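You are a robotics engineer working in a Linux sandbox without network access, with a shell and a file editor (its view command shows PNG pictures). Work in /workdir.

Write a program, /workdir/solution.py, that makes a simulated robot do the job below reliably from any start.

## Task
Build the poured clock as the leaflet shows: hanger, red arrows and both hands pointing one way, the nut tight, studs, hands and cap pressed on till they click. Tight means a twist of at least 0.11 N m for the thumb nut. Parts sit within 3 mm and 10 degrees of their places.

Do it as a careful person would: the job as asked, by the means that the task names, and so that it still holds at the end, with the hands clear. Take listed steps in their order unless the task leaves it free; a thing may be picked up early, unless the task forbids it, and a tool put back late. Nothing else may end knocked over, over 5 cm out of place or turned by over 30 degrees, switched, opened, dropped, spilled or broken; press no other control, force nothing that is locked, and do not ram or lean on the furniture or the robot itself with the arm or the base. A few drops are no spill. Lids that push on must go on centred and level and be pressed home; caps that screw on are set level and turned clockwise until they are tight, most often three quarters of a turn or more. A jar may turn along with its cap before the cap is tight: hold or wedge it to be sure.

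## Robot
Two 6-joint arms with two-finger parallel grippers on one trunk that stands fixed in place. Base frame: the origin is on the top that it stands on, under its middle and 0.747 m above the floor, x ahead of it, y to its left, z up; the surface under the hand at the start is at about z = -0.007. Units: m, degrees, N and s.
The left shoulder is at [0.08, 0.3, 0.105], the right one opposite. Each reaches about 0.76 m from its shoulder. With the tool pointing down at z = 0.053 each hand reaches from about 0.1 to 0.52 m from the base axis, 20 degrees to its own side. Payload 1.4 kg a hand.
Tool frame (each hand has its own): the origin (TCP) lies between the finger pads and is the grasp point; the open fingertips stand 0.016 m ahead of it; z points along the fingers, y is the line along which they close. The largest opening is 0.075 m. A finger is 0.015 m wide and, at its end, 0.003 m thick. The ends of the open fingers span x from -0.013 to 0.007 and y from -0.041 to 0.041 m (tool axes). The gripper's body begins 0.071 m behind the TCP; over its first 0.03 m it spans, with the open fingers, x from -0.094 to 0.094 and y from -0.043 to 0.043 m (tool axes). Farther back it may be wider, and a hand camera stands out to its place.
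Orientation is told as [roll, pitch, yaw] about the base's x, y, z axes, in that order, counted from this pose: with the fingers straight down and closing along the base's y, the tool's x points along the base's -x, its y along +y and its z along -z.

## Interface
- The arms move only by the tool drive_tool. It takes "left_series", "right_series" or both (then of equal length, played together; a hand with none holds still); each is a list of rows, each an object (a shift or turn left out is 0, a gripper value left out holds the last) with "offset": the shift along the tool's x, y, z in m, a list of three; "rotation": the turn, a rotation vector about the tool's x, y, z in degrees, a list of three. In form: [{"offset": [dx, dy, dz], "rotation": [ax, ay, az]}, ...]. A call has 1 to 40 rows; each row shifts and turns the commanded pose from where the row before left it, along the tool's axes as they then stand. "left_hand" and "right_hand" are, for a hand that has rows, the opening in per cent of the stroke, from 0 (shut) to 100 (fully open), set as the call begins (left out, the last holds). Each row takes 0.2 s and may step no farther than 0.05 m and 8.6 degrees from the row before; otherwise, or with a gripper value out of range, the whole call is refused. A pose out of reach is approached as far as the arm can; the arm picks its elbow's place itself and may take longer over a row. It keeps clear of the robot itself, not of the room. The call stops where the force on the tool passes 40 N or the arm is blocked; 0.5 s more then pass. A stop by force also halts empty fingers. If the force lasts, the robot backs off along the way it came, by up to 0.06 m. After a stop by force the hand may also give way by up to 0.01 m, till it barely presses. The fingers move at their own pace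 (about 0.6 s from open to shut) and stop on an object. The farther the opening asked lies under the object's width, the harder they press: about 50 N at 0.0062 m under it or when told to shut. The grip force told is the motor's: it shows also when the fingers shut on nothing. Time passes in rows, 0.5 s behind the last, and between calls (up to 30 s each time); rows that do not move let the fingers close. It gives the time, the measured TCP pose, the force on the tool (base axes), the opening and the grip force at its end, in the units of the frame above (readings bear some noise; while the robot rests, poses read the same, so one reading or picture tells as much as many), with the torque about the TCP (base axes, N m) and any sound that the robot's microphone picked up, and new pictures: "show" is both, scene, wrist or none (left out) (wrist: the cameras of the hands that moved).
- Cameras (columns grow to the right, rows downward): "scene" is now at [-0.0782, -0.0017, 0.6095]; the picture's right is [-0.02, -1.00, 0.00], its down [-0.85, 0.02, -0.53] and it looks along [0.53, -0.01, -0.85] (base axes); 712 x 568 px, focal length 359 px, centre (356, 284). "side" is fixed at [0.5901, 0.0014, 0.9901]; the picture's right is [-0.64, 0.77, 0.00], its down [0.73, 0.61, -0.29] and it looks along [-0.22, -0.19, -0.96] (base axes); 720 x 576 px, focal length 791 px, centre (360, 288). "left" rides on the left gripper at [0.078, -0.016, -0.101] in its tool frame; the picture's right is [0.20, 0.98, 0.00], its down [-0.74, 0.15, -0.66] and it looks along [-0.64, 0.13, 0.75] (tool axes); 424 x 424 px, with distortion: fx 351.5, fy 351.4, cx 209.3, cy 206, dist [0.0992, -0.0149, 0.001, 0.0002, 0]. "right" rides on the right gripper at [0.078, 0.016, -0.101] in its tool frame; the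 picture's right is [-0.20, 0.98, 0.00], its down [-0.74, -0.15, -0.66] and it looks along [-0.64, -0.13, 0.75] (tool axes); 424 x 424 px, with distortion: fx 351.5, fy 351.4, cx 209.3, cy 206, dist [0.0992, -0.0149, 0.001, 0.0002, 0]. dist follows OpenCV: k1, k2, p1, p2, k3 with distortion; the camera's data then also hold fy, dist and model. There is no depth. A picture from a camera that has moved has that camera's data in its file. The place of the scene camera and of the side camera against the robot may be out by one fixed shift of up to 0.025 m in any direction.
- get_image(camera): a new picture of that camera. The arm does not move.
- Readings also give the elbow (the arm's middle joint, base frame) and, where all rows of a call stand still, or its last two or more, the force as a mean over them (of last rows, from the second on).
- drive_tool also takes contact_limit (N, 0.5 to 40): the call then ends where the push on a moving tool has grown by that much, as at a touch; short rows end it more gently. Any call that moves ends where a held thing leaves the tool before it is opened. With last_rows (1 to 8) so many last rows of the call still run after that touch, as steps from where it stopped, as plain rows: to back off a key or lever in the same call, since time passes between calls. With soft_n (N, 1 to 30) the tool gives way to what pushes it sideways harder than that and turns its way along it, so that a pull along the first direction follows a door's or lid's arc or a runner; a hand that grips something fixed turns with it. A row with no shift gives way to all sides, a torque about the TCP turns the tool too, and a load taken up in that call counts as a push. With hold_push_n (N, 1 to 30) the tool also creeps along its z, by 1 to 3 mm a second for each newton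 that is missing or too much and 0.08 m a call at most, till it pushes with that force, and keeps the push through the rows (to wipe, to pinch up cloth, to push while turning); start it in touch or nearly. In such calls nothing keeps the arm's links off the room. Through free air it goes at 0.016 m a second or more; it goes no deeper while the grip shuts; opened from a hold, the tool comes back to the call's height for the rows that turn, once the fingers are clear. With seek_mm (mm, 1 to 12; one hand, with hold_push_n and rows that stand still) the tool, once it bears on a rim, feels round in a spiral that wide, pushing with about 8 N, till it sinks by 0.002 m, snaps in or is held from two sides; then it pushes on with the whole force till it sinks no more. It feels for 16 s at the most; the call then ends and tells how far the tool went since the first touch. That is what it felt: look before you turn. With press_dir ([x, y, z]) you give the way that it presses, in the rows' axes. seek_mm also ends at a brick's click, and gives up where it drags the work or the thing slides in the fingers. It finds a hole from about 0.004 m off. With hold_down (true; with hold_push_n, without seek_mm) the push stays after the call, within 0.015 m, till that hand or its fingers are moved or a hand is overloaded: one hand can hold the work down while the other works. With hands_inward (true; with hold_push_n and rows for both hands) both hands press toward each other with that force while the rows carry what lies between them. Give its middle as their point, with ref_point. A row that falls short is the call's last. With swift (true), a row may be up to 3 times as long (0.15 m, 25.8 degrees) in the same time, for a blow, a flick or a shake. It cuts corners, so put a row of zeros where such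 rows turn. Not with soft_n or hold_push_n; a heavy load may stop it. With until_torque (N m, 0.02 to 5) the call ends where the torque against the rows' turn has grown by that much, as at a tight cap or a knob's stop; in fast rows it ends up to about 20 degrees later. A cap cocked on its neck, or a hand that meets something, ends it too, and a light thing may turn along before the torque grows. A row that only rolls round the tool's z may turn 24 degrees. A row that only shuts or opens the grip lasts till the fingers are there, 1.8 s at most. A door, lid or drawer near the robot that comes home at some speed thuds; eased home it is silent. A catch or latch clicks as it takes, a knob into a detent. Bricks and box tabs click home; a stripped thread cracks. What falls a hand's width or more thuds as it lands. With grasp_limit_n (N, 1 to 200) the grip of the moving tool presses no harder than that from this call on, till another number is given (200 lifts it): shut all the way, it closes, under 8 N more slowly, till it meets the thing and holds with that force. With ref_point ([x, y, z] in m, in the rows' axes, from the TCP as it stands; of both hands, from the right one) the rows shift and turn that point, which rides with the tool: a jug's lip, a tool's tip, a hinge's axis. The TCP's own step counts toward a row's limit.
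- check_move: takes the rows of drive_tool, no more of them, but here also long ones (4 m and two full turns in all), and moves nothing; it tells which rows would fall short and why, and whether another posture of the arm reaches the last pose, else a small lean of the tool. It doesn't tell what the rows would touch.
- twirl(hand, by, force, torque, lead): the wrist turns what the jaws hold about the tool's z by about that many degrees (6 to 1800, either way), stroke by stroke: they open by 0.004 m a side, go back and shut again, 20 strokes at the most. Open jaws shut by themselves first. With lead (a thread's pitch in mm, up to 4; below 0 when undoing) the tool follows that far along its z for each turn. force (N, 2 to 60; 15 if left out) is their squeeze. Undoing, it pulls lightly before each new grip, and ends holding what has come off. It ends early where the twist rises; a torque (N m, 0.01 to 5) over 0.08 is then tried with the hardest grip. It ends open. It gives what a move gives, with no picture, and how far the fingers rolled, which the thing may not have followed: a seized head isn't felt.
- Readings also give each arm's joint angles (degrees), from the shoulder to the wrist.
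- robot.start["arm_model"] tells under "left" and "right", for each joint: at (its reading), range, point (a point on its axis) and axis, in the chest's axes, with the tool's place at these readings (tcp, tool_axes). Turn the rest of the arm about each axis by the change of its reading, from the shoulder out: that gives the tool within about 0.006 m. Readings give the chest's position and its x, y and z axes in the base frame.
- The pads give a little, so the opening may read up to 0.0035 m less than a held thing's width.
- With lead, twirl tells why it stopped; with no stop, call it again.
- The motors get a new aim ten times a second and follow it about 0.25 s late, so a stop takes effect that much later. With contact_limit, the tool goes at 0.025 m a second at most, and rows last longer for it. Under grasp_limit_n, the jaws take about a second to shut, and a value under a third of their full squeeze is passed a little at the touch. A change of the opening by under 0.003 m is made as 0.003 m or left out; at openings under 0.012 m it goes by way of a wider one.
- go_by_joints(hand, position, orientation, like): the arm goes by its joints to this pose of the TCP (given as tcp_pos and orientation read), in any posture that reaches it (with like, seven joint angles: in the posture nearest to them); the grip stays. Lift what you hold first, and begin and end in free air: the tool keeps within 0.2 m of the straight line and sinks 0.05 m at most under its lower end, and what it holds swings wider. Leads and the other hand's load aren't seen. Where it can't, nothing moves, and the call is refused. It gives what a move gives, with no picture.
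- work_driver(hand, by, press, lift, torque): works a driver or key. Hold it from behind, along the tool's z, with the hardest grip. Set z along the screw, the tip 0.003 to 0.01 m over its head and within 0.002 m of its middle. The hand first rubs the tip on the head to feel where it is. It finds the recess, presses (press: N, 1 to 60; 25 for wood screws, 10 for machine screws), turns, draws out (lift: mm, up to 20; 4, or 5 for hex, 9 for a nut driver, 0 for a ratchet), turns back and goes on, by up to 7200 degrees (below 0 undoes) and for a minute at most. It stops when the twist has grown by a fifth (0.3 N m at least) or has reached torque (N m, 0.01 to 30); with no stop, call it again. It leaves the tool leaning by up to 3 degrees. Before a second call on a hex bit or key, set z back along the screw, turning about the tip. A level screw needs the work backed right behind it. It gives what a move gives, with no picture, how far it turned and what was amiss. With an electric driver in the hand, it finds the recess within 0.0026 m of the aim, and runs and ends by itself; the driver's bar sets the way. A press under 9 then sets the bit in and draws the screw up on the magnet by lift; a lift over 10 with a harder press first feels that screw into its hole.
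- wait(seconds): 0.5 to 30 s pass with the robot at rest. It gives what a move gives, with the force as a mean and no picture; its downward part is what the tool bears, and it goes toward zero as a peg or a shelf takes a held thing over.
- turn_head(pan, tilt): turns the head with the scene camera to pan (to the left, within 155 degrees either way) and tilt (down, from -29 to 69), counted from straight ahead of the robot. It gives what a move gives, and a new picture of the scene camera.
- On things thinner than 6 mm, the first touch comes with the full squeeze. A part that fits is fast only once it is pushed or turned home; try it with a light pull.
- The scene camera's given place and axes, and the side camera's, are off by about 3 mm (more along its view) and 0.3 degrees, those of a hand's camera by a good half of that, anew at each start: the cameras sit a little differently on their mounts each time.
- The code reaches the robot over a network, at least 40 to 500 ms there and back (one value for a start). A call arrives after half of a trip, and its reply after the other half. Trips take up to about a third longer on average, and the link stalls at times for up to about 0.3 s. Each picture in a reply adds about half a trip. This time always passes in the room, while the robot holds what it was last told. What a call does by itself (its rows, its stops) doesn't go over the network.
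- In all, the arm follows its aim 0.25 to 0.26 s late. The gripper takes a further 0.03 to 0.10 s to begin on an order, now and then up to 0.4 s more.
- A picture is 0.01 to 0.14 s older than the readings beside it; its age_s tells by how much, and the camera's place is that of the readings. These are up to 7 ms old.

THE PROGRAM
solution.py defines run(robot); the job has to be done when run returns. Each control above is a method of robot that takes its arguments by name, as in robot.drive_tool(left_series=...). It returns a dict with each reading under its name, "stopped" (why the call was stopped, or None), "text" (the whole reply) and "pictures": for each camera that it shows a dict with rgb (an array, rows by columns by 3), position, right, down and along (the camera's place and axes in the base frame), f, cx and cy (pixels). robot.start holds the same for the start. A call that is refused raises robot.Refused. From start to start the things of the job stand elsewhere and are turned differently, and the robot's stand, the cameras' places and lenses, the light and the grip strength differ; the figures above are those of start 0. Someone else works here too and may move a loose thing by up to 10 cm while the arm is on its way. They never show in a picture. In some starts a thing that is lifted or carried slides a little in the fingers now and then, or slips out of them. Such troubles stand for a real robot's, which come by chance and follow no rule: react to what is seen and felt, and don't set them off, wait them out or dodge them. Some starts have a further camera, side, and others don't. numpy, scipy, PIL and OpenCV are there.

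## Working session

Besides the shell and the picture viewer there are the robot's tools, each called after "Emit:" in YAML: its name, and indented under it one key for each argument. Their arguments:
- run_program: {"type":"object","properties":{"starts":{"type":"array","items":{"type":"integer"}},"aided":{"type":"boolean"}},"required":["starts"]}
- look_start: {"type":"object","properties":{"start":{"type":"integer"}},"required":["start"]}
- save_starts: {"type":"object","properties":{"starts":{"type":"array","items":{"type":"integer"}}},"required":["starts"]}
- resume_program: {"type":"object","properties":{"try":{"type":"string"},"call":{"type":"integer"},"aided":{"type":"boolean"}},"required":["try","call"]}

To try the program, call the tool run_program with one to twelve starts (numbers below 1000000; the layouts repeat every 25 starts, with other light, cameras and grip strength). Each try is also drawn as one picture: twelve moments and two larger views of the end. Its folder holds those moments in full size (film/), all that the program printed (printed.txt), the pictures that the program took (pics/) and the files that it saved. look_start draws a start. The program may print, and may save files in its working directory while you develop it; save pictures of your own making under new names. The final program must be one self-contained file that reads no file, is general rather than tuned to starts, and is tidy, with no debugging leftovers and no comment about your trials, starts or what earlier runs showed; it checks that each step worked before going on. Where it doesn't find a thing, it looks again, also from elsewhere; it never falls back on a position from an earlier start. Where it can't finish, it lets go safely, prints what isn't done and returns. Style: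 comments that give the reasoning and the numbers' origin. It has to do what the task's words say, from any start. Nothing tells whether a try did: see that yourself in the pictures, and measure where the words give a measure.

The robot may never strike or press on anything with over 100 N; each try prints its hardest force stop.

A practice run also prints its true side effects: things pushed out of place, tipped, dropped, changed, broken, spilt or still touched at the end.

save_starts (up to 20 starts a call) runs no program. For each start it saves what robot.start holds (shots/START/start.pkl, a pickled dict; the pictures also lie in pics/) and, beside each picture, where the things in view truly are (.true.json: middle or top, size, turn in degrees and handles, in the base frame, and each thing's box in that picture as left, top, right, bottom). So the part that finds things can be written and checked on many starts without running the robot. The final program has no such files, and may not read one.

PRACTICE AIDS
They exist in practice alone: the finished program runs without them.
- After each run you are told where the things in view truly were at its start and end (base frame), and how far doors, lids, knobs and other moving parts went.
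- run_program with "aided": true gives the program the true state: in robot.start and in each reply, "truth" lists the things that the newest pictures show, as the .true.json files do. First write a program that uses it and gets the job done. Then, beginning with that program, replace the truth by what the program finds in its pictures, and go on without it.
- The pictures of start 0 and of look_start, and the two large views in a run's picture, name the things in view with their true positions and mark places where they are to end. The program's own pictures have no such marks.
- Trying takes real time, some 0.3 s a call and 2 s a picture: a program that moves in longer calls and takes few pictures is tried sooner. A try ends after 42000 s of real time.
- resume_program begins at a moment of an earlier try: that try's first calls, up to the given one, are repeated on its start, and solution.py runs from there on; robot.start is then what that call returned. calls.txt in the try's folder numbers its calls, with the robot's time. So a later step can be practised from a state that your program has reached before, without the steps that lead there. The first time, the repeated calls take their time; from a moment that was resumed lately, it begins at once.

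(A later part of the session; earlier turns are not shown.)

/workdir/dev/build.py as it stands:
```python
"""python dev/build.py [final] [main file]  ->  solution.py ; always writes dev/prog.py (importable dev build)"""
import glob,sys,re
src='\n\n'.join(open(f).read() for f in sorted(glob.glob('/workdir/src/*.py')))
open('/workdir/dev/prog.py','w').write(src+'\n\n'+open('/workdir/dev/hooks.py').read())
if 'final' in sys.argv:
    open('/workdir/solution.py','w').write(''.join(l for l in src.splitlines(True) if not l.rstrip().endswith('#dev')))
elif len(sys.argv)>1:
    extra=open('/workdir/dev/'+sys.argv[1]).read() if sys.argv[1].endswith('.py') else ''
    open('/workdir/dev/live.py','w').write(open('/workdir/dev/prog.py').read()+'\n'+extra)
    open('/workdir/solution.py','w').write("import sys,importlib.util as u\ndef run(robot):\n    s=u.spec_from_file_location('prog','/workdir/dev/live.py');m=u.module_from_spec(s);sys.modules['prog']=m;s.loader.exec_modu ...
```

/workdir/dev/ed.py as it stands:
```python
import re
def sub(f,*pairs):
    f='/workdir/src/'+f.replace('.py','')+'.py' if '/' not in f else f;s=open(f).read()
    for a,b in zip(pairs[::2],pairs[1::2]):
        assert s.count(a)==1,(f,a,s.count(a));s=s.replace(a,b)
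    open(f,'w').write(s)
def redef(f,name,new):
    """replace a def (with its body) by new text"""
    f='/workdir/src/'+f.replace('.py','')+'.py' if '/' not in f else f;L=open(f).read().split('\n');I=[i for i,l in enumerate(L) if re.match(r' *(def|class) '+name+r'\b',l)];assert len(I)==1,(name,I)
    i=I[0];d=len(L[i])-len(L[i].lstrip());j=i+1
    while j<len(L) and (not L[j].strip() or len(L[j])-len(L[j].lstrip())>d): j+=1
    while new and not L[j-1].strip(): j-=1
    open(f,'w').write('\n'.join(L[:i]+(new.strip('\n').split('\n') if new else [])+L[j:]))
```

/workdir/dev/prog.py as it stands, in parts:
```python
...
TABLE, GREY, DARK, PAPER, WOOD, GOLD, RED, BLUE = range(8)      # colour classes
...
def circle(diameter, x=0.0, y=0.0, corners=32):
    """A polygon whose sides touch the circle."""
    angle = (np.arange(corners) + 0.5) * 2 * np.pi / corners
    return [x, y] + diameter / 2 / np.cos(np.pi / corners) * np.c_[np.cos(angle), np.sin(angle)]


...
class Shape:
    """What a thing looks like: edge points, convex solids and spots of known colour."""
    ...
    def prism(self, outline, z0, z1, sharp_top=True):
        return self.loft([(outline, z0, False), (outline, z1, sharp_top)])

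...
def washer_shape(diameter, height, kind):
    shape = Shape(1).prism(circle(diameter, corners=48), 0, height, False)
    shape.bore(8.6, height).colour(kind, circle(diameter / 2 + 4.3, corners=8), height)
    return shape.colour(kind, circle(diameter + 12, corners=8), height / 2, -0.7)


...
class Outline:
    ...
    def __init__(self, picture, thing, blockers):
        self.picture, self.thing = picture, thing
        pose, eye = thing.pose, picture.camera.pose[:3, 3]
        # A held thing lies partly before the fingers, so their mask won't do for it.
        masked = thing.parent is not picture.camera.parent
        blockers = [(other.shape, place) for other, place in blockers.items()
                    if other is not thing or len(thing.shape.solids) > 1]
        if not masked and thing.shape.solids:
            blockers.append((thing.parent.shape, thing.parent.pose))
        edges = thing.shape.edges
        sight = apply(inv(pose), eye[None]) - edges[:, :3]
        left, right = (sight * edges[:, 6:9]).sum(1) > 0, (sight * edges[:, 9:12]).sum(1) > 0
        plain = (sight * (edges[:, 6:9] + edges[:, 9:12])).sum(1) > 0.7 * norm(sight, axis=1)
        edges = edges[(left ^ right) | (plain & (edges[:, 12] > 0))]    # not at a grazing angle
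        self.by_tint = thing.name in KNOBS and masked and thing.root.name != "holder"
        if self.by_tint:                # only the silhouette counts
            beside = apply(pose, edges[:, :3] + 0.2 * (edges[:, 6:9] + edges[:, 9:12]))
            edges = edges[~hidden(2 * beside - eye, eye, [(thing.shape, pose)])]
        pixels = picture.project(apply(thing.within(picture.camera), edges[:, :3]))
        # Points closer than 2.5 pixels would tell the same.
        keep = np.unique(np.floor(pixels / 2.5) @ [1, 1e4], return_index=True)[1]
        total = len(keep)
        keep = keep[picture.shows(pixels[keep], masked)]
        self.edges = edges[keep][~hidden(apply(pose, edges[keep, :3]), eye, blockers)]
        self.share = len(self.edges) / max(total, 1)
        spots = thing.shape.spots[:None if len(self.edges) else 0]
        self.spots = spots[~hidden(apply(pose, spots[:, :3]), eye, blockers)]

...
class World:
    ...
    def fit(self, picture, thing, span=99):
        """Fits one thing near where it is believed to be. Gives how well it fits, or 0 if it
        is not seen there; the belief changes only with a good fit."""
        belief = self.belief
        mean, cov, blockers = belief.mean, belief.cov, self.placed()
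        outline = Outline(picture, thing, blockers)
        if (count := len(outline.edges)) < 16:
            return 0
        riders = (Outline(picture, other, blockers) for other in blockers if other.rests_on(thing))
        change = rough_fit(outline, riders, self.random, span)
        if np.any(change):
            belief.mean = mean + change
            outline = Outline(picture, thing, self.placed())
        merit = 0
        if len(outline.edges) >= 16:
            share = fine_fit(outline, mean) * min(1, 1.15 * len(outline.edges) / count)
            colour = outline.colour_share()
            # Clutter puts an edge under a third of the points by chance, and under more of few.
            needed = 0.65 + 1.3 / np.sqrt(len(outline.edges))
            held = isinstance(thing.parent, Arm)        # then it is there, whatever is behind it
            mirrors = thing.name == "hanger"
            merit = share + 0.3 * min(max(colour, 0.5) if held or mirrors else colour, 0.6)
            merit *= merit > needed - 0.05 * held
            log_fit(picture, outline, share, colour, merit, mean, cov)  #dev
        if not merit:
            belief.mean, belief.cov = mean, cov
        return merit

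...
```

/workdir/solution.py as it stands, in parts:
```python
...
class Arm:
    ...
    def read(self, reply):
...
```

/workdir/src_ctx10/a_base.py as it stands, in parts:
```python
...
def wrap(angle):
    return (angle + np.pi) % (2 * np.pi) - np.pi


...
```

View /workdir/v/a.png

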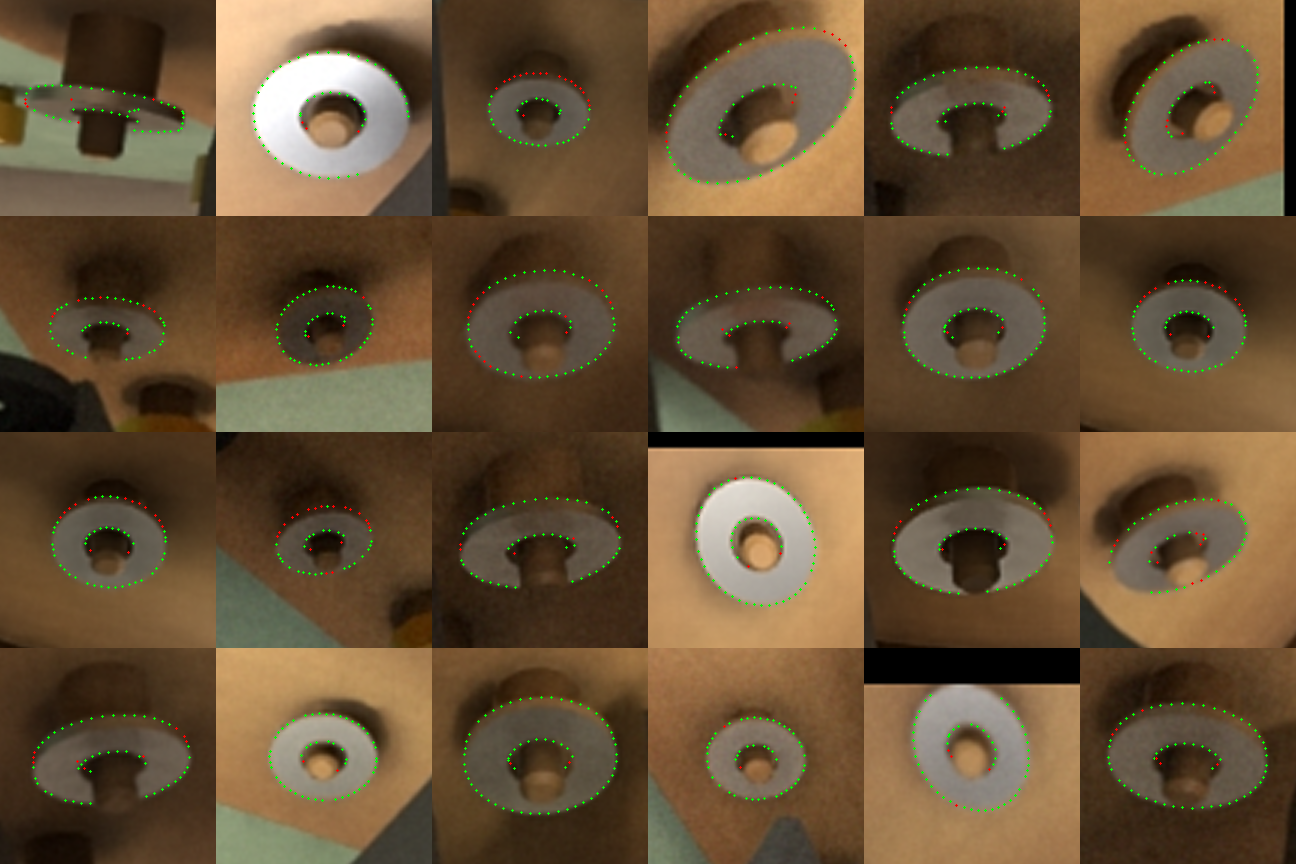

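```bash
cd /workdir/dev; ./E <<'X'
from ed import *
sub('b_shapes','''    shape = Shape(1).prism(circle(diameter, corners=48), 0, height, False)
''','''    shape = Shape(1).prism(circle(diameter, corners=48), 0, height, kind != DARK)
''')
sub('f_world','''mirrors = thing.name == "hanger"''','''mirrors = thing.name in ("hanger", "steel washer")     # these take on any colour''')
sub('d_vision','''        total = len(keep)
''','','''        self.share = len(self.edges) / max(total, 1)
''','')
X
grep -n "share" hooks.py; grep -n "wrap" ../src/*.py hooks.py; sed -n '/^def upgrade/,/^$/p' hooks.py; cat ../src/j_handling.py ../src/k_job.py
```

```text
20:def log_fit(picture,outline,share,colour,merit,mean,cov):
22:    DEV.line+=f" {t.name[:4]}{'' if merit else '!'}({len(outline.edges)} {share:.2f} {colour:.1f} m{m:.1f})"
../src/a_base.py:85:def wrap(angle):
def upgrade(job):
    for t in job.things: t.shape=SHAPES[t.name]
    job.__dict__.setdefault('pulled',False);job.__dict__.setdefault('sought',None)
    for o in [job]+job.arms: o.robot=DEV.robot
    if not hasattr(job,'walls'): job.walls=Relief(-np.inf);job.walls.heights[:,job.beyond_walls]=2000
    return job
Relief.__getstate__=lambda s:np.packbits(s.heights>1000)
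Relief.__setstate__=lambda s,b:setattr(s,'heights',np.float32(np.where(np.unpackbits(b).reshape(3,*Relief.SIZE),2000,-np.inf)))
def dev_run(robot):
    DEV.robot=Proxy(robot);DEV.out=open('log.txt','w');DEV.save=True;job=None
    if robot.start.get('time',1)>0.5:
        import types;sys.modules['ck']=types.SimpleNamespace(NoRobot=type('N',(),{}))
        tr,n=open('/workdir/dev/resume.txt').read().split();DEV.robot.n=int(n);job,DEV.npic=pickle.load(open(f'/workdir/runs/{tr}/ck/{n}.pkl','rb'))
        upgrade(job)
    try: main(DEV.robot,job)
    except Exception: log(traceback.format_exc());print("CRASH",traceback.format_exc()[-100:])
    log('end',DEV.robot.n,'calls',DEV.npic,'pictures',f'real {time.time()-DEV.t0:.0f}s cpu {time.process_time():.0f}s')
def main(robot,job):
    (job or Job(robot)).build()
Job.__getstate__=lambda s:{**s.__dict__,'last':None}
Thing.__getstate__=lambda s:{**s.__dict__,'shape':None}
# ------------------------------------------------------------------ taking and setting down

GRASP_TOLERANCE = (1.5, 1.5, 1.2)       # about the scatter with which the soft joints come to rest
PUSHES = (2, 8, 14, 20, 25, 29, 32)     # N; push fits take 5 to about 25
MOST_WRIST_TORQUE = 4500                # N mm; it winds the soft wrist up by 26 degrees
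# The heights over their seats at which the small parts can catch.
LEDGES = {name: [top - SEATS[name][0] for _, top in SHAFT] for name in ON_BOARD} | {"stud": [4.4]}
TIGHT = 0.16                            # N m; the task asks for 0.11


class Handler(Planner):
    def above(self, arm, tool, height):
        """The tool raised. At the end of the arm's reach it also comes nearer, close to the
        robot it goes ahead, and failing that it rises less."""
        inward = (arm.axis - tool[:2, 3]) / norm(arm.axis - tool[:2, 3])
        drifts = [*np.outer([0, 0.15, 0.3, 0.6], inward), (0.4, 0), (0.9, 0), -0.9 * inward]
        for share, drift in itertools.product((1, 0.7, 0.4), drifts):
            pose = shift(*np.multiply([*drift, share], height)) @ tool
            joints = arm.joints_at(pose)
            if (joint_room(joints) > DEG and self.walls.crowding(arm, pose[None], 0) < BLOCKED
                    and arm.allows(joints[None])):
                return pose
        return raised(tool, 10)

    def rise(self, arm, straight, more=22):
        clear = self.above(arm, arm.pose, straight + 4)
        arm.follow([*between(arm.pose, clear, 6), *between(clear, self.above(arm, clear, more), 9)],
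                   False)

    def expect(self, arm, *things):
        """Looks, and makes sure of these things or of something that lies on them."""
        seen = self.look(arm)
        for thing in things:
            # On wood, a knob's outline may be too faint to fit.
            if not (any(other is thing or other.rests_on(thing) for other in seen)
                    or thing.name in KNOBS and thing.parent in seen and self.last.cover(thing) > 30):
                raise Trouble(f"the {thing.name} is not seen where it should be")

    def close_in(self, arm, goal, tolerance):
        """Moves and looks until the tool is within the tolerance of goal(). The joints stick
        and slip, so each try is a new draw; the tolerance widens a little with each."""
        for attempt in range(7):
            arm.move(goal())
            self.look(arm)
            miss = goal()[:3, 3] - arm.pose[:3, 3]
            log("   miss", miss)  #dev
            if (abs(miss) < np.multiply(tolerance, 1 + 0.12 * attempt)).all():
                return
            if arm.leant:
                break
        if norm(miss) > 4:
            raise Trouble(f"the {arm.name} hand does not get to where it is sent")

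    @staticmethod
    def holds(arm, part):
        """The pads give, so the opening reads up to 3.5 mm under the width."""
        return -4.2 < arm.opening - HOLDS[part.name][0] < 2.5

    def shut(self, arm, part, force=200):
        arm.set_opening(0, grasp_limit_n=15 if part.name == "rubber washer" else force)
        if arm.opening > HOLDS[part.name][0]:
            arm.set_opening(0)
        if not self.holds(arm, part):
            raise Trouble(f"the fingers did not close on the {part.name}")

    def reach_round(self, part, arm, grip):
        top, gap = self.station_of(part).top, gap_for(part.name)
        self.travel(arm, self.above(arm, part.pose @ grip, max(30, top + 12)), gap + 8)
        self.expect(arm, part.parent if top > 7 else part)      # on the shaft, it stays put
        arm.move(raised(part.pose @ grip, 10), opening=gap)
        self.look(arm)
        self.close_in(arm, lambda: part.pose @ grip, GRASP_TOLERANCE)

    def grasp(self, part, arm, grip):
        self.reach_round(part, arm, grip)
        if rolled := abs((part.pose @ grip)[Z, Y]) > ASKEW:
            # Any higher, and the upper finger would miss; by a knob the lower one rides on the table.
            if part.name in KNOBS:
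                arm.push(part.middle, [(0, 0, -1.2)] * 3)
            else:
                arm.follow([raised(part.pose @ grip, -3.5)], False)
        self.shut(arm, part, 15 if rolled or abs(grip[Z, Y]) > ASKEW else 200)
        if part.root is not part:
            part.root.loosen(doubt(0.3, 0, 0, 0.2))
        # The closing pads push the part to their middle and turn its faces along theirs,
        # unless it jams askew, which keeps them farther apart.
        local = part.within(arm)
        across, middle = local[Y, :3], np.array([*grip[:2, 3] * (part.name == "hanger"),
                                                 max(0, HOLDS[part.name][1])])
        face = np.round(across) if part.name in ("movement", "hanger") else across * [1, 1, 0]
        if arm.opening > HOLDS[part.name][0] - 0.4:
            face = across
        part.hand_over(arm, shift(*middle - across * (local @ [*middle, 1])[Y])
                       @ twist([0, 0, 0, *np.cross(face / norm(face), across)]) @ shift(*-middle))
        part.loosen(doubt(0.4, 0.25, 1, 1))
        arm.held = part

    def take(self, part, arm, grip):
        top = self.station_of(part).top
        self.grasp(part, arm, grip)
        self.rise(arm, top)
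        self.look(arm)
        log("   in hand", untwist(grip @ part.within(arm)) * [1, 1, 1, 57, 57, 57])  #dev

    def pull_board(self, arm, grip, way):
        """Slides the board along the table, slowly, as the clock hands lie loose on it."""
        board = self.kit["board"]
        self.reach_round(board, arm, grip)
        self.shut(arm, board, 7)
        self.pulled, start = True, arm.pose
        arm.move(shift(*way) @ start, 2.5, free=False, opening=0, grasp_limit_n=25)
        board.hand_over(self.table, shift(*(inv(board.pose) @ (arm.pose - start))[:2, 3]))
        board.loosen(doubt(3, 0, 0, 3))
        arm.follow([arm.pose], False)           # else the arm would spring on as it lets go
        arm.set_opening(gap_for(board.name))
        self.rise(arm, 15)
        self.locate(board)

    @staticmethod
    def rocking(dial):
        """The dial's rim is taken with the hand pitched, and the closing fingers rock it up
        over the puck's far edge, 113 mm away. Gives the shift with which the hand follows."""
        normal = dial[:3, Z]
        sine = norm(normal[:2])
        return 113 * np.r_[normal[:2] / sine * (1 - normal[Z]), sine] - RIM_DROP * normal

    def take_dial(self, dial, arm, grip):
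        self.travel(arm, dial.pose @ grip @ shift(z=-RIM_WAY), gap_for("dial"))
        self.expect(arm, dial)
        self.close_in(arm, lambda: dial.pose @ grip @ shift(z=10 - RIM_WAY), 2)
        self.close_in(arm, lambda: dial.pose @ grip, 1.8)
        normal = grip[:3, Y] * np.sign(grip[Z, Y])
        ahead = turn(Z, np.arctan2(normal[Y], normal[X]))
        dial.put(arm, inv(grip) @ ahead @ rim_tip(np.arccos(normal[Z])) @ inv(ahead), doubt(3, 0.7, 1, 2.5))
        arm.held = dial
        half = shift(*self.rocking(dial.pose) / 2)
        start = arm.pose
        arm.move(half @ start, 10, opening=14)
        arm.move(half @ half @ start, 10, opening=0, grasp_limit_n=200)     # before it can slide off
        self.shut(arm, dial)
        self.kit["puck"].loosen(doubt(2))
        self.rise(arm, 0)
        self.look(arm)

    def lower(self, arm, station, place):
        """Feeds the held part down to place(). The holes have tenths of a millimetre to spare,
        less than the arm can aim; so a part that catches is eased in, or lifted and set again."""
        part, bias = arm.held, np.zeros(3)

        def tool(height):
            return shift(*bias) @ raised(place(), height) @ inv(part.within(arm))

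        def offset():
            self.look(arm)
            log("   off", (part.pose - place())[:3, 3])  #dev
            return (part.pose - place())[:3, 3]

        self.close_in(arm, lambda: tool(station.top + 5), (1.2, 1.2, 2.5))
        off, caught = (part.pose - place())[:3, 3], False
        for _ in range(16):
            target = max(station.aim, off[Z] - (6 if caught else 9))
            heights = np.arange(target, max(off[Z], target + 1) + 4 * caught, 2.5)[::-1]
            if caught:
                heights = [off[Z] + 5] * 2 + [*heights]
            arm.follow([tool(height) for height in heights], False)
            off = offset()
            bias = np.clip(bias - 0.3 * off * [1, 1, 0], -2.5, 2.5)
            caught, ledge = off[Z] > target + 3, off[Z]
            # If it looks centred, the error lies along the line of sight.
            sight = (part.pose - arm.camera.pose)[:3, 3]
            ways = [sight, -sight] if norm(off[:2]) < 0.8 else [-off, off] if norm(off[:2]) < 2 else [-off]
            for way in ways:
                if caught and off[Z] > station.end and not arm.clicked:
                    self.ease_in(arm, np.arctan2(way[Y], way[X]))
                    log("   off ~")  #dev
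                    off = offset()
                    caught = off[Z] > ledge - 1.5
            if off[Z] <= station.end and target < station.aim + 2 or arm.clicked:
                if norm(off[:2]) > (4 if part.name in KNOBS + ("movement",) else 8):
                    raise Trouble(f"the {part.name} went down beside its place")
                return
            # A picture tells little of a small part's distance; the edge that it rests on does.
            miss = min(np.subtract(LEDGES.get(part.name, [99]), off[Z]), key=abs)
            if caught and station.is_seat and abs(miss) < 2.8:
                part.hand_over(arm, inv(part.pose) @ shift(*miss * sight[Z] * sight / (sight @ sight)) @ part.pose)
                log("   off ledge", round(miss, 1))  #dev
        raise Trouble(f"the {part.name} does not go into its place")

    def set_down(self, arm, local):
        """Lowers the held part until the table holds the arm back; a picture of the bare top
        does not tell its height."""
        part = arm.held

        def tool(height):
            return raised(self.table.pose @ local, height) @ inv(part.within(arm))

        self.close_in(arm, lambda: tool(8), 3)
        for height in range(1, -16, -3):
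            arm.follow([tool(height)], False)
            if arm.pose[Z, 3] > tool(height)[Z, 3] + 4:
                pose, slopes = part.seen_from(self.table)
                log("   touch", round(pose[Z, 3] - local[Z, 3], 1))  #dev
                self.belief.update(pose[Z:3, :3] @ slopes[:3], (local - pose)[Z:3, 3])
                return arm.follow([raised(arm.pose, -1.5)], False)
        raise Trouble(f"the {part.name} does not meet the table")

    def lay_aside(self, arm):
        """Lays the held part on a clear spot, just as it hangs from the fingers. These point
        down, or for the dial nearly ahead."""
        part, spot = arm.held, self.free_spots(arm.held)[2 + (arm.side < 0)]
        tool = DOWN
        if part.name == "dial":
            tool = leaning(0, 65 * DEG) @ turn(Z, np.pi / 2 * np.sign(part.within(arm)[Y, Z]))
        lowest = apply(tool, np.r_[arm.load, finger_points(arm.opening) + [0, 0, 2]])[:, Z].min()
        middle = apply(tool, arm.load).mean(0)
        tool = self.table.pose @ shift(*spot - middle[:2], -lowest) @ tool
        self.travel(arm, raised(tool, 30))
        self.set_down(arm, inv(self.table.pose) @ tool @ part.within(arm))
        arm.held = None
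        part.hand_over(self.table)
        arm.set_opening(gap_for(part.name))
        self.rise(arm, 30)

    @staticmethod
    def ease_in(arm, heading):
        """Slides a part over the edge it has caught on, tipped so that one side dips in and
        stops it at the right place, and levels it there. A peg dips its front, a ring its back."""
        part = arm.held
        if part.name == "movement":             # corner first
            corner = yaw_of(part.pose) + np.pi / 4
            heading = corner + np.pi / 2 * round((heading - corner) / (np.pi / 2))
        ahead, across = turn(Z, heading)[:3, :2].T
        tip = (4 if part.name in ("movement", "stud") else -4) * DEG
        force, tipped, twisted = np.array([[0, 0.7, 1.4, 1.8, 1.8, 1.4, 1.2, 1.2, 1.2, 1.2, 0.5, 0],
                                           [0.6, 1, 1, 1, 1, 0.5, 0, 0, 0, 0, 0, 0],
                                           [0, 0, 0, 0, 0, 2, 2, 0.7, -0.7, -2, 0, 0]])[..., None]
        arm.push(part.pose[:3, 3], force * ahead - [0, 0, 4], tipped * tip * across + twisted * [0, 0, DEG])

    def press(self, arm):
        """Pushes the held part down with a slight wobble, ever harder, until it clicks."""
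        wobble = 1.2 * DEG * np.array([[1, 0, 0], [0, 1, 0], [-1, 0, 0], [0, -1, 0], [0, 0, 0]])
        point, start, force = arm.held.pose[:3, 3], arm.joints, 2
        # The studs' holes lie outside the holder's posts, so the clock would tip. A push toward
        # the middle sets the movement against the far bracket, where friction then locks it.
        inward = 3.5 / 60 * (self.kit["dial"].pose[:3, 3] - point) * [1, 1, 0]
        lever = norm((link_poses(arm.side, start)[3][:3, 3] - point)[:2])
        with contextlib.suppress(Stopped):
            for harder in PUSHES:
                if not arm.clicked and harder * lever < MOST_WRIST_TORQUE:
                    forces = inward - np.outer(np.linspace(force, harder, 5), [0, 0, 1])
                    arm.push(point, forces, wobble, start)
                    force = harder
        log("   press", force, arm.clicked, round(lever))  #dev
        arm.drive(np.linspace(arm.aim, start, 5)[1:])
< truncated lines 279-307 >
            arm.set_opening(gap_for(part.name) + 2)
            self.rise(arm, station.top, 28)
        else:
            if station.is_seat:
                arm.set_opening(29)     # the lower finger just clears the holder's posts
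            else:
                half, start = shift(*self.rocking(part.pose) / -2), arm.pose
                arm.move(half @ start, 8, free=False)
                arm.move(half @ half @ start, 8, free=False, opening=14)
                arm.set_opening(gap_for("dial"))
            self.back_out(arm)
            self.rise(arm, 0, 50)
        self.settle(part, station, arm)

    @staticmethod
    def back_out(arm):
        """Draws the lower finger from under the dial; if it rose, it would lever the clock up."""
        arm.move(shift(*-RIM_WAY * arm.pose[:2, Z] / norm(arm.pose[:2, Z]), -1) @ arm.pose, 6, free=False)

    def settle(self, part, station, arm):
        """Finds where a part that was let go of has come to rest: in place, or caught over it."""
        spin = turn(Z, yaw_of(inv(station.local) @ part.local @ inv(station.lying)))
        yaw = 0 if part.name in ROUND and station.is_seat else 3
        caught = station.parent, part.local, doubt(1, 2, 3, yaw)
        part.put(station.parent, station.local @ spin @ station.lying,
                 doubt(0.35 if station.top else 2, 0.3, 0.3, yaw, station.lying))
        part.root.loosen(doubt(0.3, 0, 0, 0.2, part.root.local))
        if station.is_seat and part.name.endswith("washer"):
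            self.look(arm)              # it was seen going down round the shaft, and can't leave it
        elif part.name in KNOBS and not station.is_seat:
            self.locate(part)
        elif not self.confirm(part, arm):
            if not (self.last and self.try_poses(self.last, part, [caught])[0] > 0):
                raise Trouble(f"the {part.name} is not seen where it was set down")

    def strokes(self, point, opening, without):
        """The arm that can turn farthest about the vertical through a point, and its tool's
        poses about that point, counter-clockwise and 8 degrees apart."""
        best = 0, None, None
        for arm in self.arms:
            relief = self.relief(arm, without)
            for lean in (0, 10, -10, 20, 30, 40):
                tools = turn(Z, np.arange(0, 720, 8) * DEG) @ pinch(1.5, lean * DEG)
                cost = self.awkwardness(arm, relief, shift(*point) @ tools, opening, 8)
                ends = np.flatnonzero(np.isinf(cost))
                for first, last in zip(ends + 1, ends[1:]):
                    merit = (1 / (1 + 0.1 * cost[first:last])).sum()
                    if last - first > 3 and merit > best[0]:
                        best = merit, arm, tools[first:last]
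        if not best[0]:
            raise Trouble("no hand can turn there")
        return best[1:]

    def align_dial(self, least):
        """Turns the loose dial on the shaft with the open fingertips, unless its arrow is
        between that angle and 6 degrees counter-clockwise of the movement's. Gives the angle."""
        dial, movement = self.kit["dial"], self.kit["movement"]
        for attempt in range(4):
            angle = yaw_of(dial.within(movement))
            log("   spin", round(angle / DEG, 1)), log_truth(dial)  #dev
            if least < angle < 6 * DEG:
                break
            arm, tools = self.strokes(raised(dial.pose, 5)[:3, 3], 72, [dial])
            span = 8 * DEG * (len(tools) - 2)
            # The fingers slip a little, so each try goes farther.
            swing = np.clip(2 * DEG - angle - np.sign(angle) * (1 + 2 * attempt) * DEG, -span, span)
            first = turn(Z, -swing / 2) @ tools[len(tools) // 2]

            def tool(height=5):
                return shift(*raised(dial.pose, 5 + height)[:3, 3]) @ first

            self.travel(arm, self.above(arm, tool(0), 45), 72)
            self.expect(arm, dial)
            self.close_in(arm, tool, (1.5, 1.5, 2.5))
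            arm.move(tool(-3), 3)
            top, force = raised(dial.pose, 5)[:3, 3], [0, 0, -7]
            arm.push(top, np.outer([0.5, 1, 1], force))         # now both fingers bear
            angles = np.r_[np.linspace(0, swing, 3 + int(abs(swing) / (6 * DEG))), [swing] * 3]
            shares = [1] * (len(angles) - 2) + [0.5, 0]
            arm.push(top, np.outer(shares, force), np.outer(angles, [0, 0, 1]))
            dial.hand_over(dial.parent, turn(Z, 0.7 * swing))
            dial.loosen(doubt(yaw=5))
            self.rise(arm, 30)
            if not self.confirm(dial):
                raise Trouble("the dial's arrow is not seen")
        if abs(angle := yaw_of(dial.within(movement))) > 7 * DEG:
            raise Trouble("the dial does not follow the fingers")
        return angle

    def tighten(self):
        """Screws the nut down in strokes about the true vertical, until two strokes in a row
        end on its torque. It has 6 mm to go with a pitch of 1 mm."""
        nut, movement, dial = (self.kit[name] for name in ("thumb nut", "movement", "dial"))
        gap = gap_for(nut.name)
        arm, tools = self.strokes(raised(movement.pose, NUT_DOWN + 3.5)[:3, 3], gap, [nut])
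        turned, stops, back, limit = 0, 0, None, -4.5 * DEG

        def grips(height):
            return shift(*raised(nut.pose, 3.5 + height)[:3, 3]) @ tools

        while turned < 12 * 360:
            if back is None:
                self.travel(arm, self.above(arm, grips(0)[-1], 35), gap)
            else:
                arm.follow([*between(arm.pose, grips(6)[back]), *grips(6)[back:]], False)
            self.expect(arm, movement.root)
            drift, height = yaw_of(dial.within(movement)), nut.within(movement)[Z, 3] - NUT_DOWN
            log("   stroke", turned, stops, f"height {height:.1f} drift {drift / DEG:.1f}"), log_truth(nut, dial)  #dev
            if stops >= 2 and height < 1.5:
                return self.rise(arm, 30)
            if drift < limit and not stops and height > 0.5:    # the loose dial creeps along
                self.rise(arm, 30)
                limit = min(limit, self.align_dial(-2 * DEG) - DEG)
                turned, back = turned + 200, None
                continue
            self.close_in(arm, lambda: grips(0)[-1], (1.5, 1.5, 1.5))
            self.shut(arm, nut, 7)      # slowly: a jerk would turn the movement under the dial
            arm.drive([arm.aim], 0, grasp_limit_n=200)
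            # A light push starts the thread; near the end short rows keep the stop gentle.
            way = grips(-4 if height > 4.5 else -2.5)[::-1]
            if height < 1.5:
                way = np.concatenate([between(*ends, turn_step=4.5 * DEG) for ends in zip(way, way[1:])])
            try:
                arm.follow(way, False, until_torque=TIGHT)
                stops = 0
            except Stopped as stop:
                stops += "torque" in str(stop)
            arm.set_opening(gap)
            back = norm(tools[:, :3, :3] - arm.pose[:3, :3], axis=(1, 2)).argmin()
            angle = 8 * (len(tools) - 1 - back)
            turned += max(angle, 100)
            nut.hand_over(movement, shift(z=-np.clip(height, 0, angle / 360)))
            nut.loosen(doubt(0.05, 0.3))
            dial.loosen(doubt(0.1, 0, 0, 1))
            movement.loosen(doubt(0.3))
        raise Trouble("the thumb nut does not get tight")
# ------------------------------------------------------------------ the job

class Job(Handler):
    def is_home(self, part):
        """Whether the part sits in its seat, within about half of what the task allows."""
        for seat in self.seats(part):
            error = inv(seat.local) @ part.within(seat.parent)
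            if part.name == "thumb nut":            # anywhere on the thread
                error[Z, 3] = max(error[Z, 3], 0)
            if (norm(error[:3, 3]) < 2 and tilt_of(error) < 6 * DEG and part.parent is seat.parent
                    and (part.name in ROUND + ("dial",) or abs(yaw_of(error)) < 4 * DEG)):
                return True
        return False

    def pick_up(self, part, seats):
        """Takes the part. Gives the stations of its way, or None if it has to be taken anew."""
        if abs(part.pose[Z, Z]) < 0.5:
            self.tell_ends(part)
        stations, cost, arm, grip = self.plan(part, seats)
        awkward = cost == np.inf or part.name != "dial" and abs(grip[Z, Y]) > ASKEW
        if awkward and part.parent is self.kit["board"] and not self.pulled and (pull := self.plan_pull(part)):
            self.pull_board(*pull)
            return self.pick_up(part, seats)
        far = all(norm(part.middle[:2] - each.axis) > FAR - 100 * awkward for each in self.arms)
        if far and part.name in KNOBS and (scoop := self.plan_scoop(part)):
            (arm, grip), awkward = scoop, True
        elif cost == np.inf:
            raise Trouble(f"no hand can take the {part.name}")
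        self.failed.append((arm, part.pose @ grip))
        (self.take_dial if part.name == "dial" else self.take)(part, arm, grip)
        self.failed.clear()
        log_truth(part), checkpoint(self, "held " + part.name)  #dev
        return None if awkward else stations

    def carry(self, part, regrasp):
        """Brings the part to its seat, or one station nearer to it. With regrasp, a part that
        is in a hand already is set down first."""
        seats = self.seats(part)
        if isinstance(part.parent, Arm):
            stations = None if regrasp else seats
        else:
            stations = self.pick_up(part, seats)
        arm = part.parent
        station, local = self.choose_place(
            arm, stations or self.plan(part, seats, detour=True)[0][len(seats):])
        if not station:
            station, local = self.choose_place(arm, self.plan(part, seats, detour=True)[0])
        self.put(arm, station, local)
        if station.is_seat and part.name in PRESSED and part not in self.done:
            self.press_again(part, station)
        log_truth(part), checkpoint(self, "put " + part.name)  #dev

    def press_again(self, part, seat):
        """The grip in which the part came was too slanted or too deep to press it home."""
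        _, cost, arm, grip = self.plan(part, [seat])
        if cost < np.inf:
            self.grasp(part, arm, raised(grip, 0.7))
            arm.clicked = False
            self.press(arm)
        if part not in self.done:
            raise Trouble(f"the {part.name} did not click")
        self.let_go(arm, seat)

    def note_fall(self, arm):
        """A part that has left the fingers is first looked for right below them."""
        part, arm.held, movement = arm.held, None, self.kit["movement"]
        print(f"the {part.name} has left the fingers")
        pose, (parent, z) = upright(part.pose), self.support(part.pose[:3, 3], part)
        if part.name not in ("movement", "stud") and norm((pose - movement.pose)[:2, 3]) < 4:
            parent, z = movement, movement.pose[Z, 3] + SEATS[part.name][0] + 2.5   # on the shaft
        pose[Z, 3] = z
        part.put(parent, inv(parent.pose) @ pose, doubt(6, 0.3 + 2 * (parent is movement), 0.5, 10))

    def withdraw(self):
        """Gets the hands out of whatever they were doing."""
        for arm in self.arms:
            if arm.held and not self.holds(arm, arm.held):
                self.note_fall(arm)
            if not self.is_parked(arm):
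                with contextlib.suppress(Stopped):
                    if not arm.held:
                        arm.set_opening(arm.opening + 12)
                        if abs(arm.pose[Z, Y]) > 0.7 and norm(self.kit["dial"].middle - arm.pose[:3, 3]) < 100:
                            self.back_out(arm)
                    self.rise(arm, 35)
                    arm.resync()
                if joint_room(arm.aim) < 6 * DEG:       # near its end a joint can hold the arm fast
                    arm.drive([np.clip(arm.aim, RANGES[0] + 10 * DEG, RANGES[1] - 10 * DEG)] * 3)
                    arm.resync()

    def mount(self, part):
        troubles = 0
        for _ in range(14):
            try:
                if self.unsure:
                    self.withdraw()
                    self.locate(self.kit["holder"])
                    if not isinstance(part.parent, Arm) and part not in self.done:
                        self.locate(part)
                    self.unsure = False
                if part in self.done:
                    return
                if part.name in PRESSED or not self.is_home(part):
                    self.carry(part, regrasp=troubles % 3 == 2)
                    continue
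                if part.name == "dial":
                    self.align_dial(-2 * DEG)
                elif part.name == "thumb nut":
                    self.tighten()
                self.done.append(part)
            except FAULTS as trouble:
                print(trouble)
                if not isinstance(trouble, Trouble): log(traceback.format_exc())  #dev
                log("TROUBLE", trouble)  #dev
                self.unsure, troubles = True, troubles + 1
                checkpoint(self, "trouble")  #dev
                if troubles > 6:
                    break
                if troubles > DEV.patience: break  #dev
        raise Trouble(f"the {part.name} could not be put in its place")

    def clear_hands(self):
        """Sets down what a hand still holds, and takes both hands out of the way."""
        for arm in self.arms:
            with contextlib.suppress(*FAULTS):
                self.withdraw()
                if part := arm.held:
                    self.put(arm, *self.choose_place(arm, self.rests(part, self.seats(part)[0])))
            with contextlib.suppress(*FAULTS):
                if arm.held:
                    self.withdraw()
                    self.lay_aside(arm)
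            with contextlib.suppress(*FAULTS):
                self.park(arm)

    def build(self):
        parts = [thing for name in SEATS for thing in self.things if thing.name == name]
        try:
            if self.kit["holder"].parent: self.survey = int  #dev
            for _ in range(3):
                try:
                    self.survey()
                    break
                except FAULTS as trouble:
                    print(trouble)
                    log("TROUBLE", traceback.format_exc())  #dev
                    self.withdraw()
            checkpoint(self, "surveyed")  #dev
            for part in parts:
                if part.name == DEV.until: break  #dev
                self.unsure |= not part.parent
                self.mount(part)
        except FAULTS as trouble:
            if not isinstance(trouble, Trouble): log(traceback.format_exc())  #dev
            print(f"Stopping: {trouble}.")
        self.clear_hands()
        left = [part.name for part in parts if part not in self.done]
        print("Not done: " + ", ".join(left) if left else "The clock is built.")


def run(robot):
    Job(robot).build()
```

```bash
cd /workdir/dev; ./E <<'X'
import re
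p='/workdir/src/a_base.py'; s=open(p).read()
i=s.index('def wrap(angle)'); j=s.index('\n\n\n',i)
print(s[i:j]); open(p,'w').write(s[:i]+s[j+3:])
X
python build.py final && python lint.py && cp ../solution.py final_v2.py; python build.py run; cd ../runs; grep -B14 -A3 TROUBLE 073_start116/log.txt | cut -c1-180; echo; grep -E "off|TROUBLE|^==|spin|plan|TRUE dial" 072_start38/log.txt | head -120 | cut -c1-150
```

```text
def wrap(angle):
    return (angle + np.pi) % (2 * np.pi) - np.pi
unused globals ['_', 'run']
unused methods []
attrs never read []
unknown attrs ['copy']
2621 lines; >110: [1883, 2238, 2490, 2550] ; >100: 45
   off ~
   p43:  move(172 0.84 0.9 m0.4) hold(151 0.98 0.5 m0.9)
   off [ 0.17 -0.6  -0.09]
  c118 r 2r at [ 355.4 -190.8   33.9] lag [-1.1 -0.  -1.5] F [1. 0. 2.] op 55.1   
   p44:  move(173 0.83 0.8 m0.4) hold(149 0.95 0.5 m1.0)
   off [ 0.21  0.   -0.34]
  c120 r 3r at [ 353.8 -191.3   31.1] lag [0.6 0.3 0.7] F [-1.  0. -0.] op 69.2 {'right_hand': 92.0}  
  c121 r 7r at [ 353.  -191.8   68.8] lag [ 1.1 -0.1  3.1] F [0. 0. 0.] op 69.2   
   p45:  hold(263 0.90 1.0 m1.2) move(183 0.95 0.9 m1.0) boar(39 1.00 0.5 m0.8) cap(20 1.00 0.5 m0.6)
   TRUE movement [ 366. -191.   39.] z [10. 67.] yaw -39.0 tilt 0 | est [ 354.2 -190.2   39.6] yaw -38.5 tilt 0.2
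== put movement call 122 real 198s cpu 23s
plan hanger right lean 36 way 0 tip 0 cost 4.0 pick 0.6 1 stations
  c123 r 19r at [ 619.4 -286.1   58.5] lag [ 2.3  0.9 -0.4] F [-1.  0.  0.] op 41.1 {'right_hand': 54.666666666666664}  
   p46:  boar(135 0.61 0.8 m3.0) boar(138 0.91 0.9 m3.6)* hang(118 0.75 0.0 m1.1) hang(122 0.77 0.0 m0.7) hour(74 0.85 0.2 m1.9) hour(70 0.84 0.2 m0.9) minu(35 0.97 0.9 m1.2)
TROUBLE a pose is out of the right arm's reach
== trouble call 124 real 203s cpu 23s
  c125 r 3r at [ 619.4 -275.7   58.2] lag [ 0.4  1.5 -0.4] F [-0.  0. -0.] op 53.3 {'right_hand': 70.79999999999998}  
  c126 r 12r at [ 590.7 -274.3  123.9] lag [-0.6 -0.1 -4.1] F [ 1.  1. -0.] op 53.3   

== surveyed call 94 real 0s cpu 1s
plan movement right lean 4 way 18 tip 0 cost 1.6 pick 0.5 1 stations
== held movement call 113 real 23s cpu 3s
   off [-0.3  -0.92 -0.06]
== put movement call 122 real 34s cpu 4s
plan hanger right lean 32 way 0 tip 0 cost 9.3 pick 0.6 2 stations
== held hanger call 135 real 51s cpu 6s
   off [-0.16  0.15 33.98]
   off [ 0.06  0.17 26.  ]
   off [ 0.66  0.19 17.92]
   off [-0.25 -0.16  9.81]
   off [ 0.5  -0.05  6.58]
== put hanger call 152 real 87s cpu 9s
plan hanger right lean 4 way 0 tip 0 cost 10.6 pick 1.0 2 stations
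== held hanger call 161 real 101s cpu 10s
   off [-0.69  0.98 33.47]
   off [-1.28  0.74 22.74]
   off [-0.06  1.02 14.61]
   off [-0.29  0.89  6.49]
== put hanger call 176 real 133s cpu 12s
plan hanger right lean 8 way 0 tip 0 cost 3.8 pick 1.0 1 stations
== held hanger call 187 real 149s cpu 14s
   off [-0.01 -0.36 35.44]
   off [-0.04 -0.42 26.94]
   off [-0.39 -0.37 17.46]
   off [ 0.48 -0.17 10.09]
   off [ 0.41 -0.19  4.74]
== put hanger call 204 real 182s cpu 16s
plan rubber washer right lean 16 way 3 tip 0 cost 1.6 pick 0.5 1 stations
== held rubber washer call 213 real 194s cpu 17s
   off [ 0.58  0.15 33.28]
   off [-0.35 -0.5  24.04]
   off [ 0.72 -0.41 15.3 ]
   off [ 0.06 -0.43  6.51]
== put rubber washer call 230 real 223s cpu 19s
plan dial right lean 90 way 15 tip 7 cost 9.0 pick 1.7 1 stations
   TRUE dial [355. -47.  64.] z [  3. 125.] yaw -113.0 tilt 35 | est [360.3 -49.6  63.7] yaw -118.6 tilt 35.2
== held dial call 248 real 244s cpu 21s
   off [-0.98 -2.3  36.33]
   off ~
   off [-0.83 -4.04 33.27]
   off [-1.67 -4.05 35.37]
   off ~
   off [-1.33 -4.13 33.38]
   off [-0.64 -3.16 35.75]
   off ~
   off [-0.69 -3.88 33.64]
   off [ 0.01 -2.48 35.92]
   off ~
   off [-0.37 -3.3  33.77]
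   off [ 0.68 -1.94 35.88]
   off ~
   off [ 0.18 -3.43 33.33]
   off [ 1.05 -2.41 35.54]
   off ~
   off [ 0.73 -3.16 33.34]
   off [-0.41 -3.13 35.63]
   off ~
   off [-0.71 -3.3  33.69]
   off [-0.34 -2.45 35.97]
   off ~
   off [-0.87 -3.82 33.66]
   off [-0.42 -2.99 35.82]
   off ~
   off [-0.42 -3.09 33.77]
   off [-0.44 -1.55 36.01]
   off ~
   off [-1.18 -2.29 33.58]
   off [-0.62 -1.71 35.36]
   off ~
   off [-1.22 -3.42 33.49]
   off [ 0.25 -2.36 35.55]
   off ~
   off [-0.17 -2.32 33.59]
   off [ 1.6  -1.41 35.89]
   off ~
   off [ 1.17 -1.98 33.62]
   off [-0.63 -1.89 35.68]
   off ~
   off [-0.32 -1.65 33.54]
   off [ 0.85 -1.84 34.96]
   off ~
   off [-0.04 -3.35 33.24]
   off [-0.54 -1.76 35.91]
   off ~
   off [-1.39 -2.88 33.34]
TROUBLE the dial does not go into its place
== trouble call 357 real 602s cpu 43s
   off [-1.22 -0.92 36.04]
   off ~
   off [-1.23 -1.61 33.81]
   off [ 0.88 -1.12 35.45]
   off ~
   off [ 0.89 -2.08 33.55]
   off [-0.07 -3.14 35.18]
   off ~
   off [-0.63 -3.62 33.41]
   off [-0.22 -2.34 35.44]
   off ~
   off [-0.06 -2.68 33.42]
   off [ 0.94 -1.84 35.44]
   off ~
   off [ 1.46 -2.05 33.38]
   off [ 0.55 -1.45 35.75]
   off ~
   off [ 0.88 -1.71 33.54]
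   off [-0.09 -1.44 35.37]
   off ~
   off [-0.71 -1.38 33.67]
   off [ 0.14 -0.66 35.74]
   off ~
   off [ 0.24 -3.47 33.35]
   off [-0.73 -1.34 35.47]
   off ~
   off [-1.33 -1.03 33.6 ]
   off [ 1.27  0.18 35.52]
   off ~
   off [ 1.08 -2.52 33.61]
   off [ 0.66 -0.04 35.92]
   off ~
```

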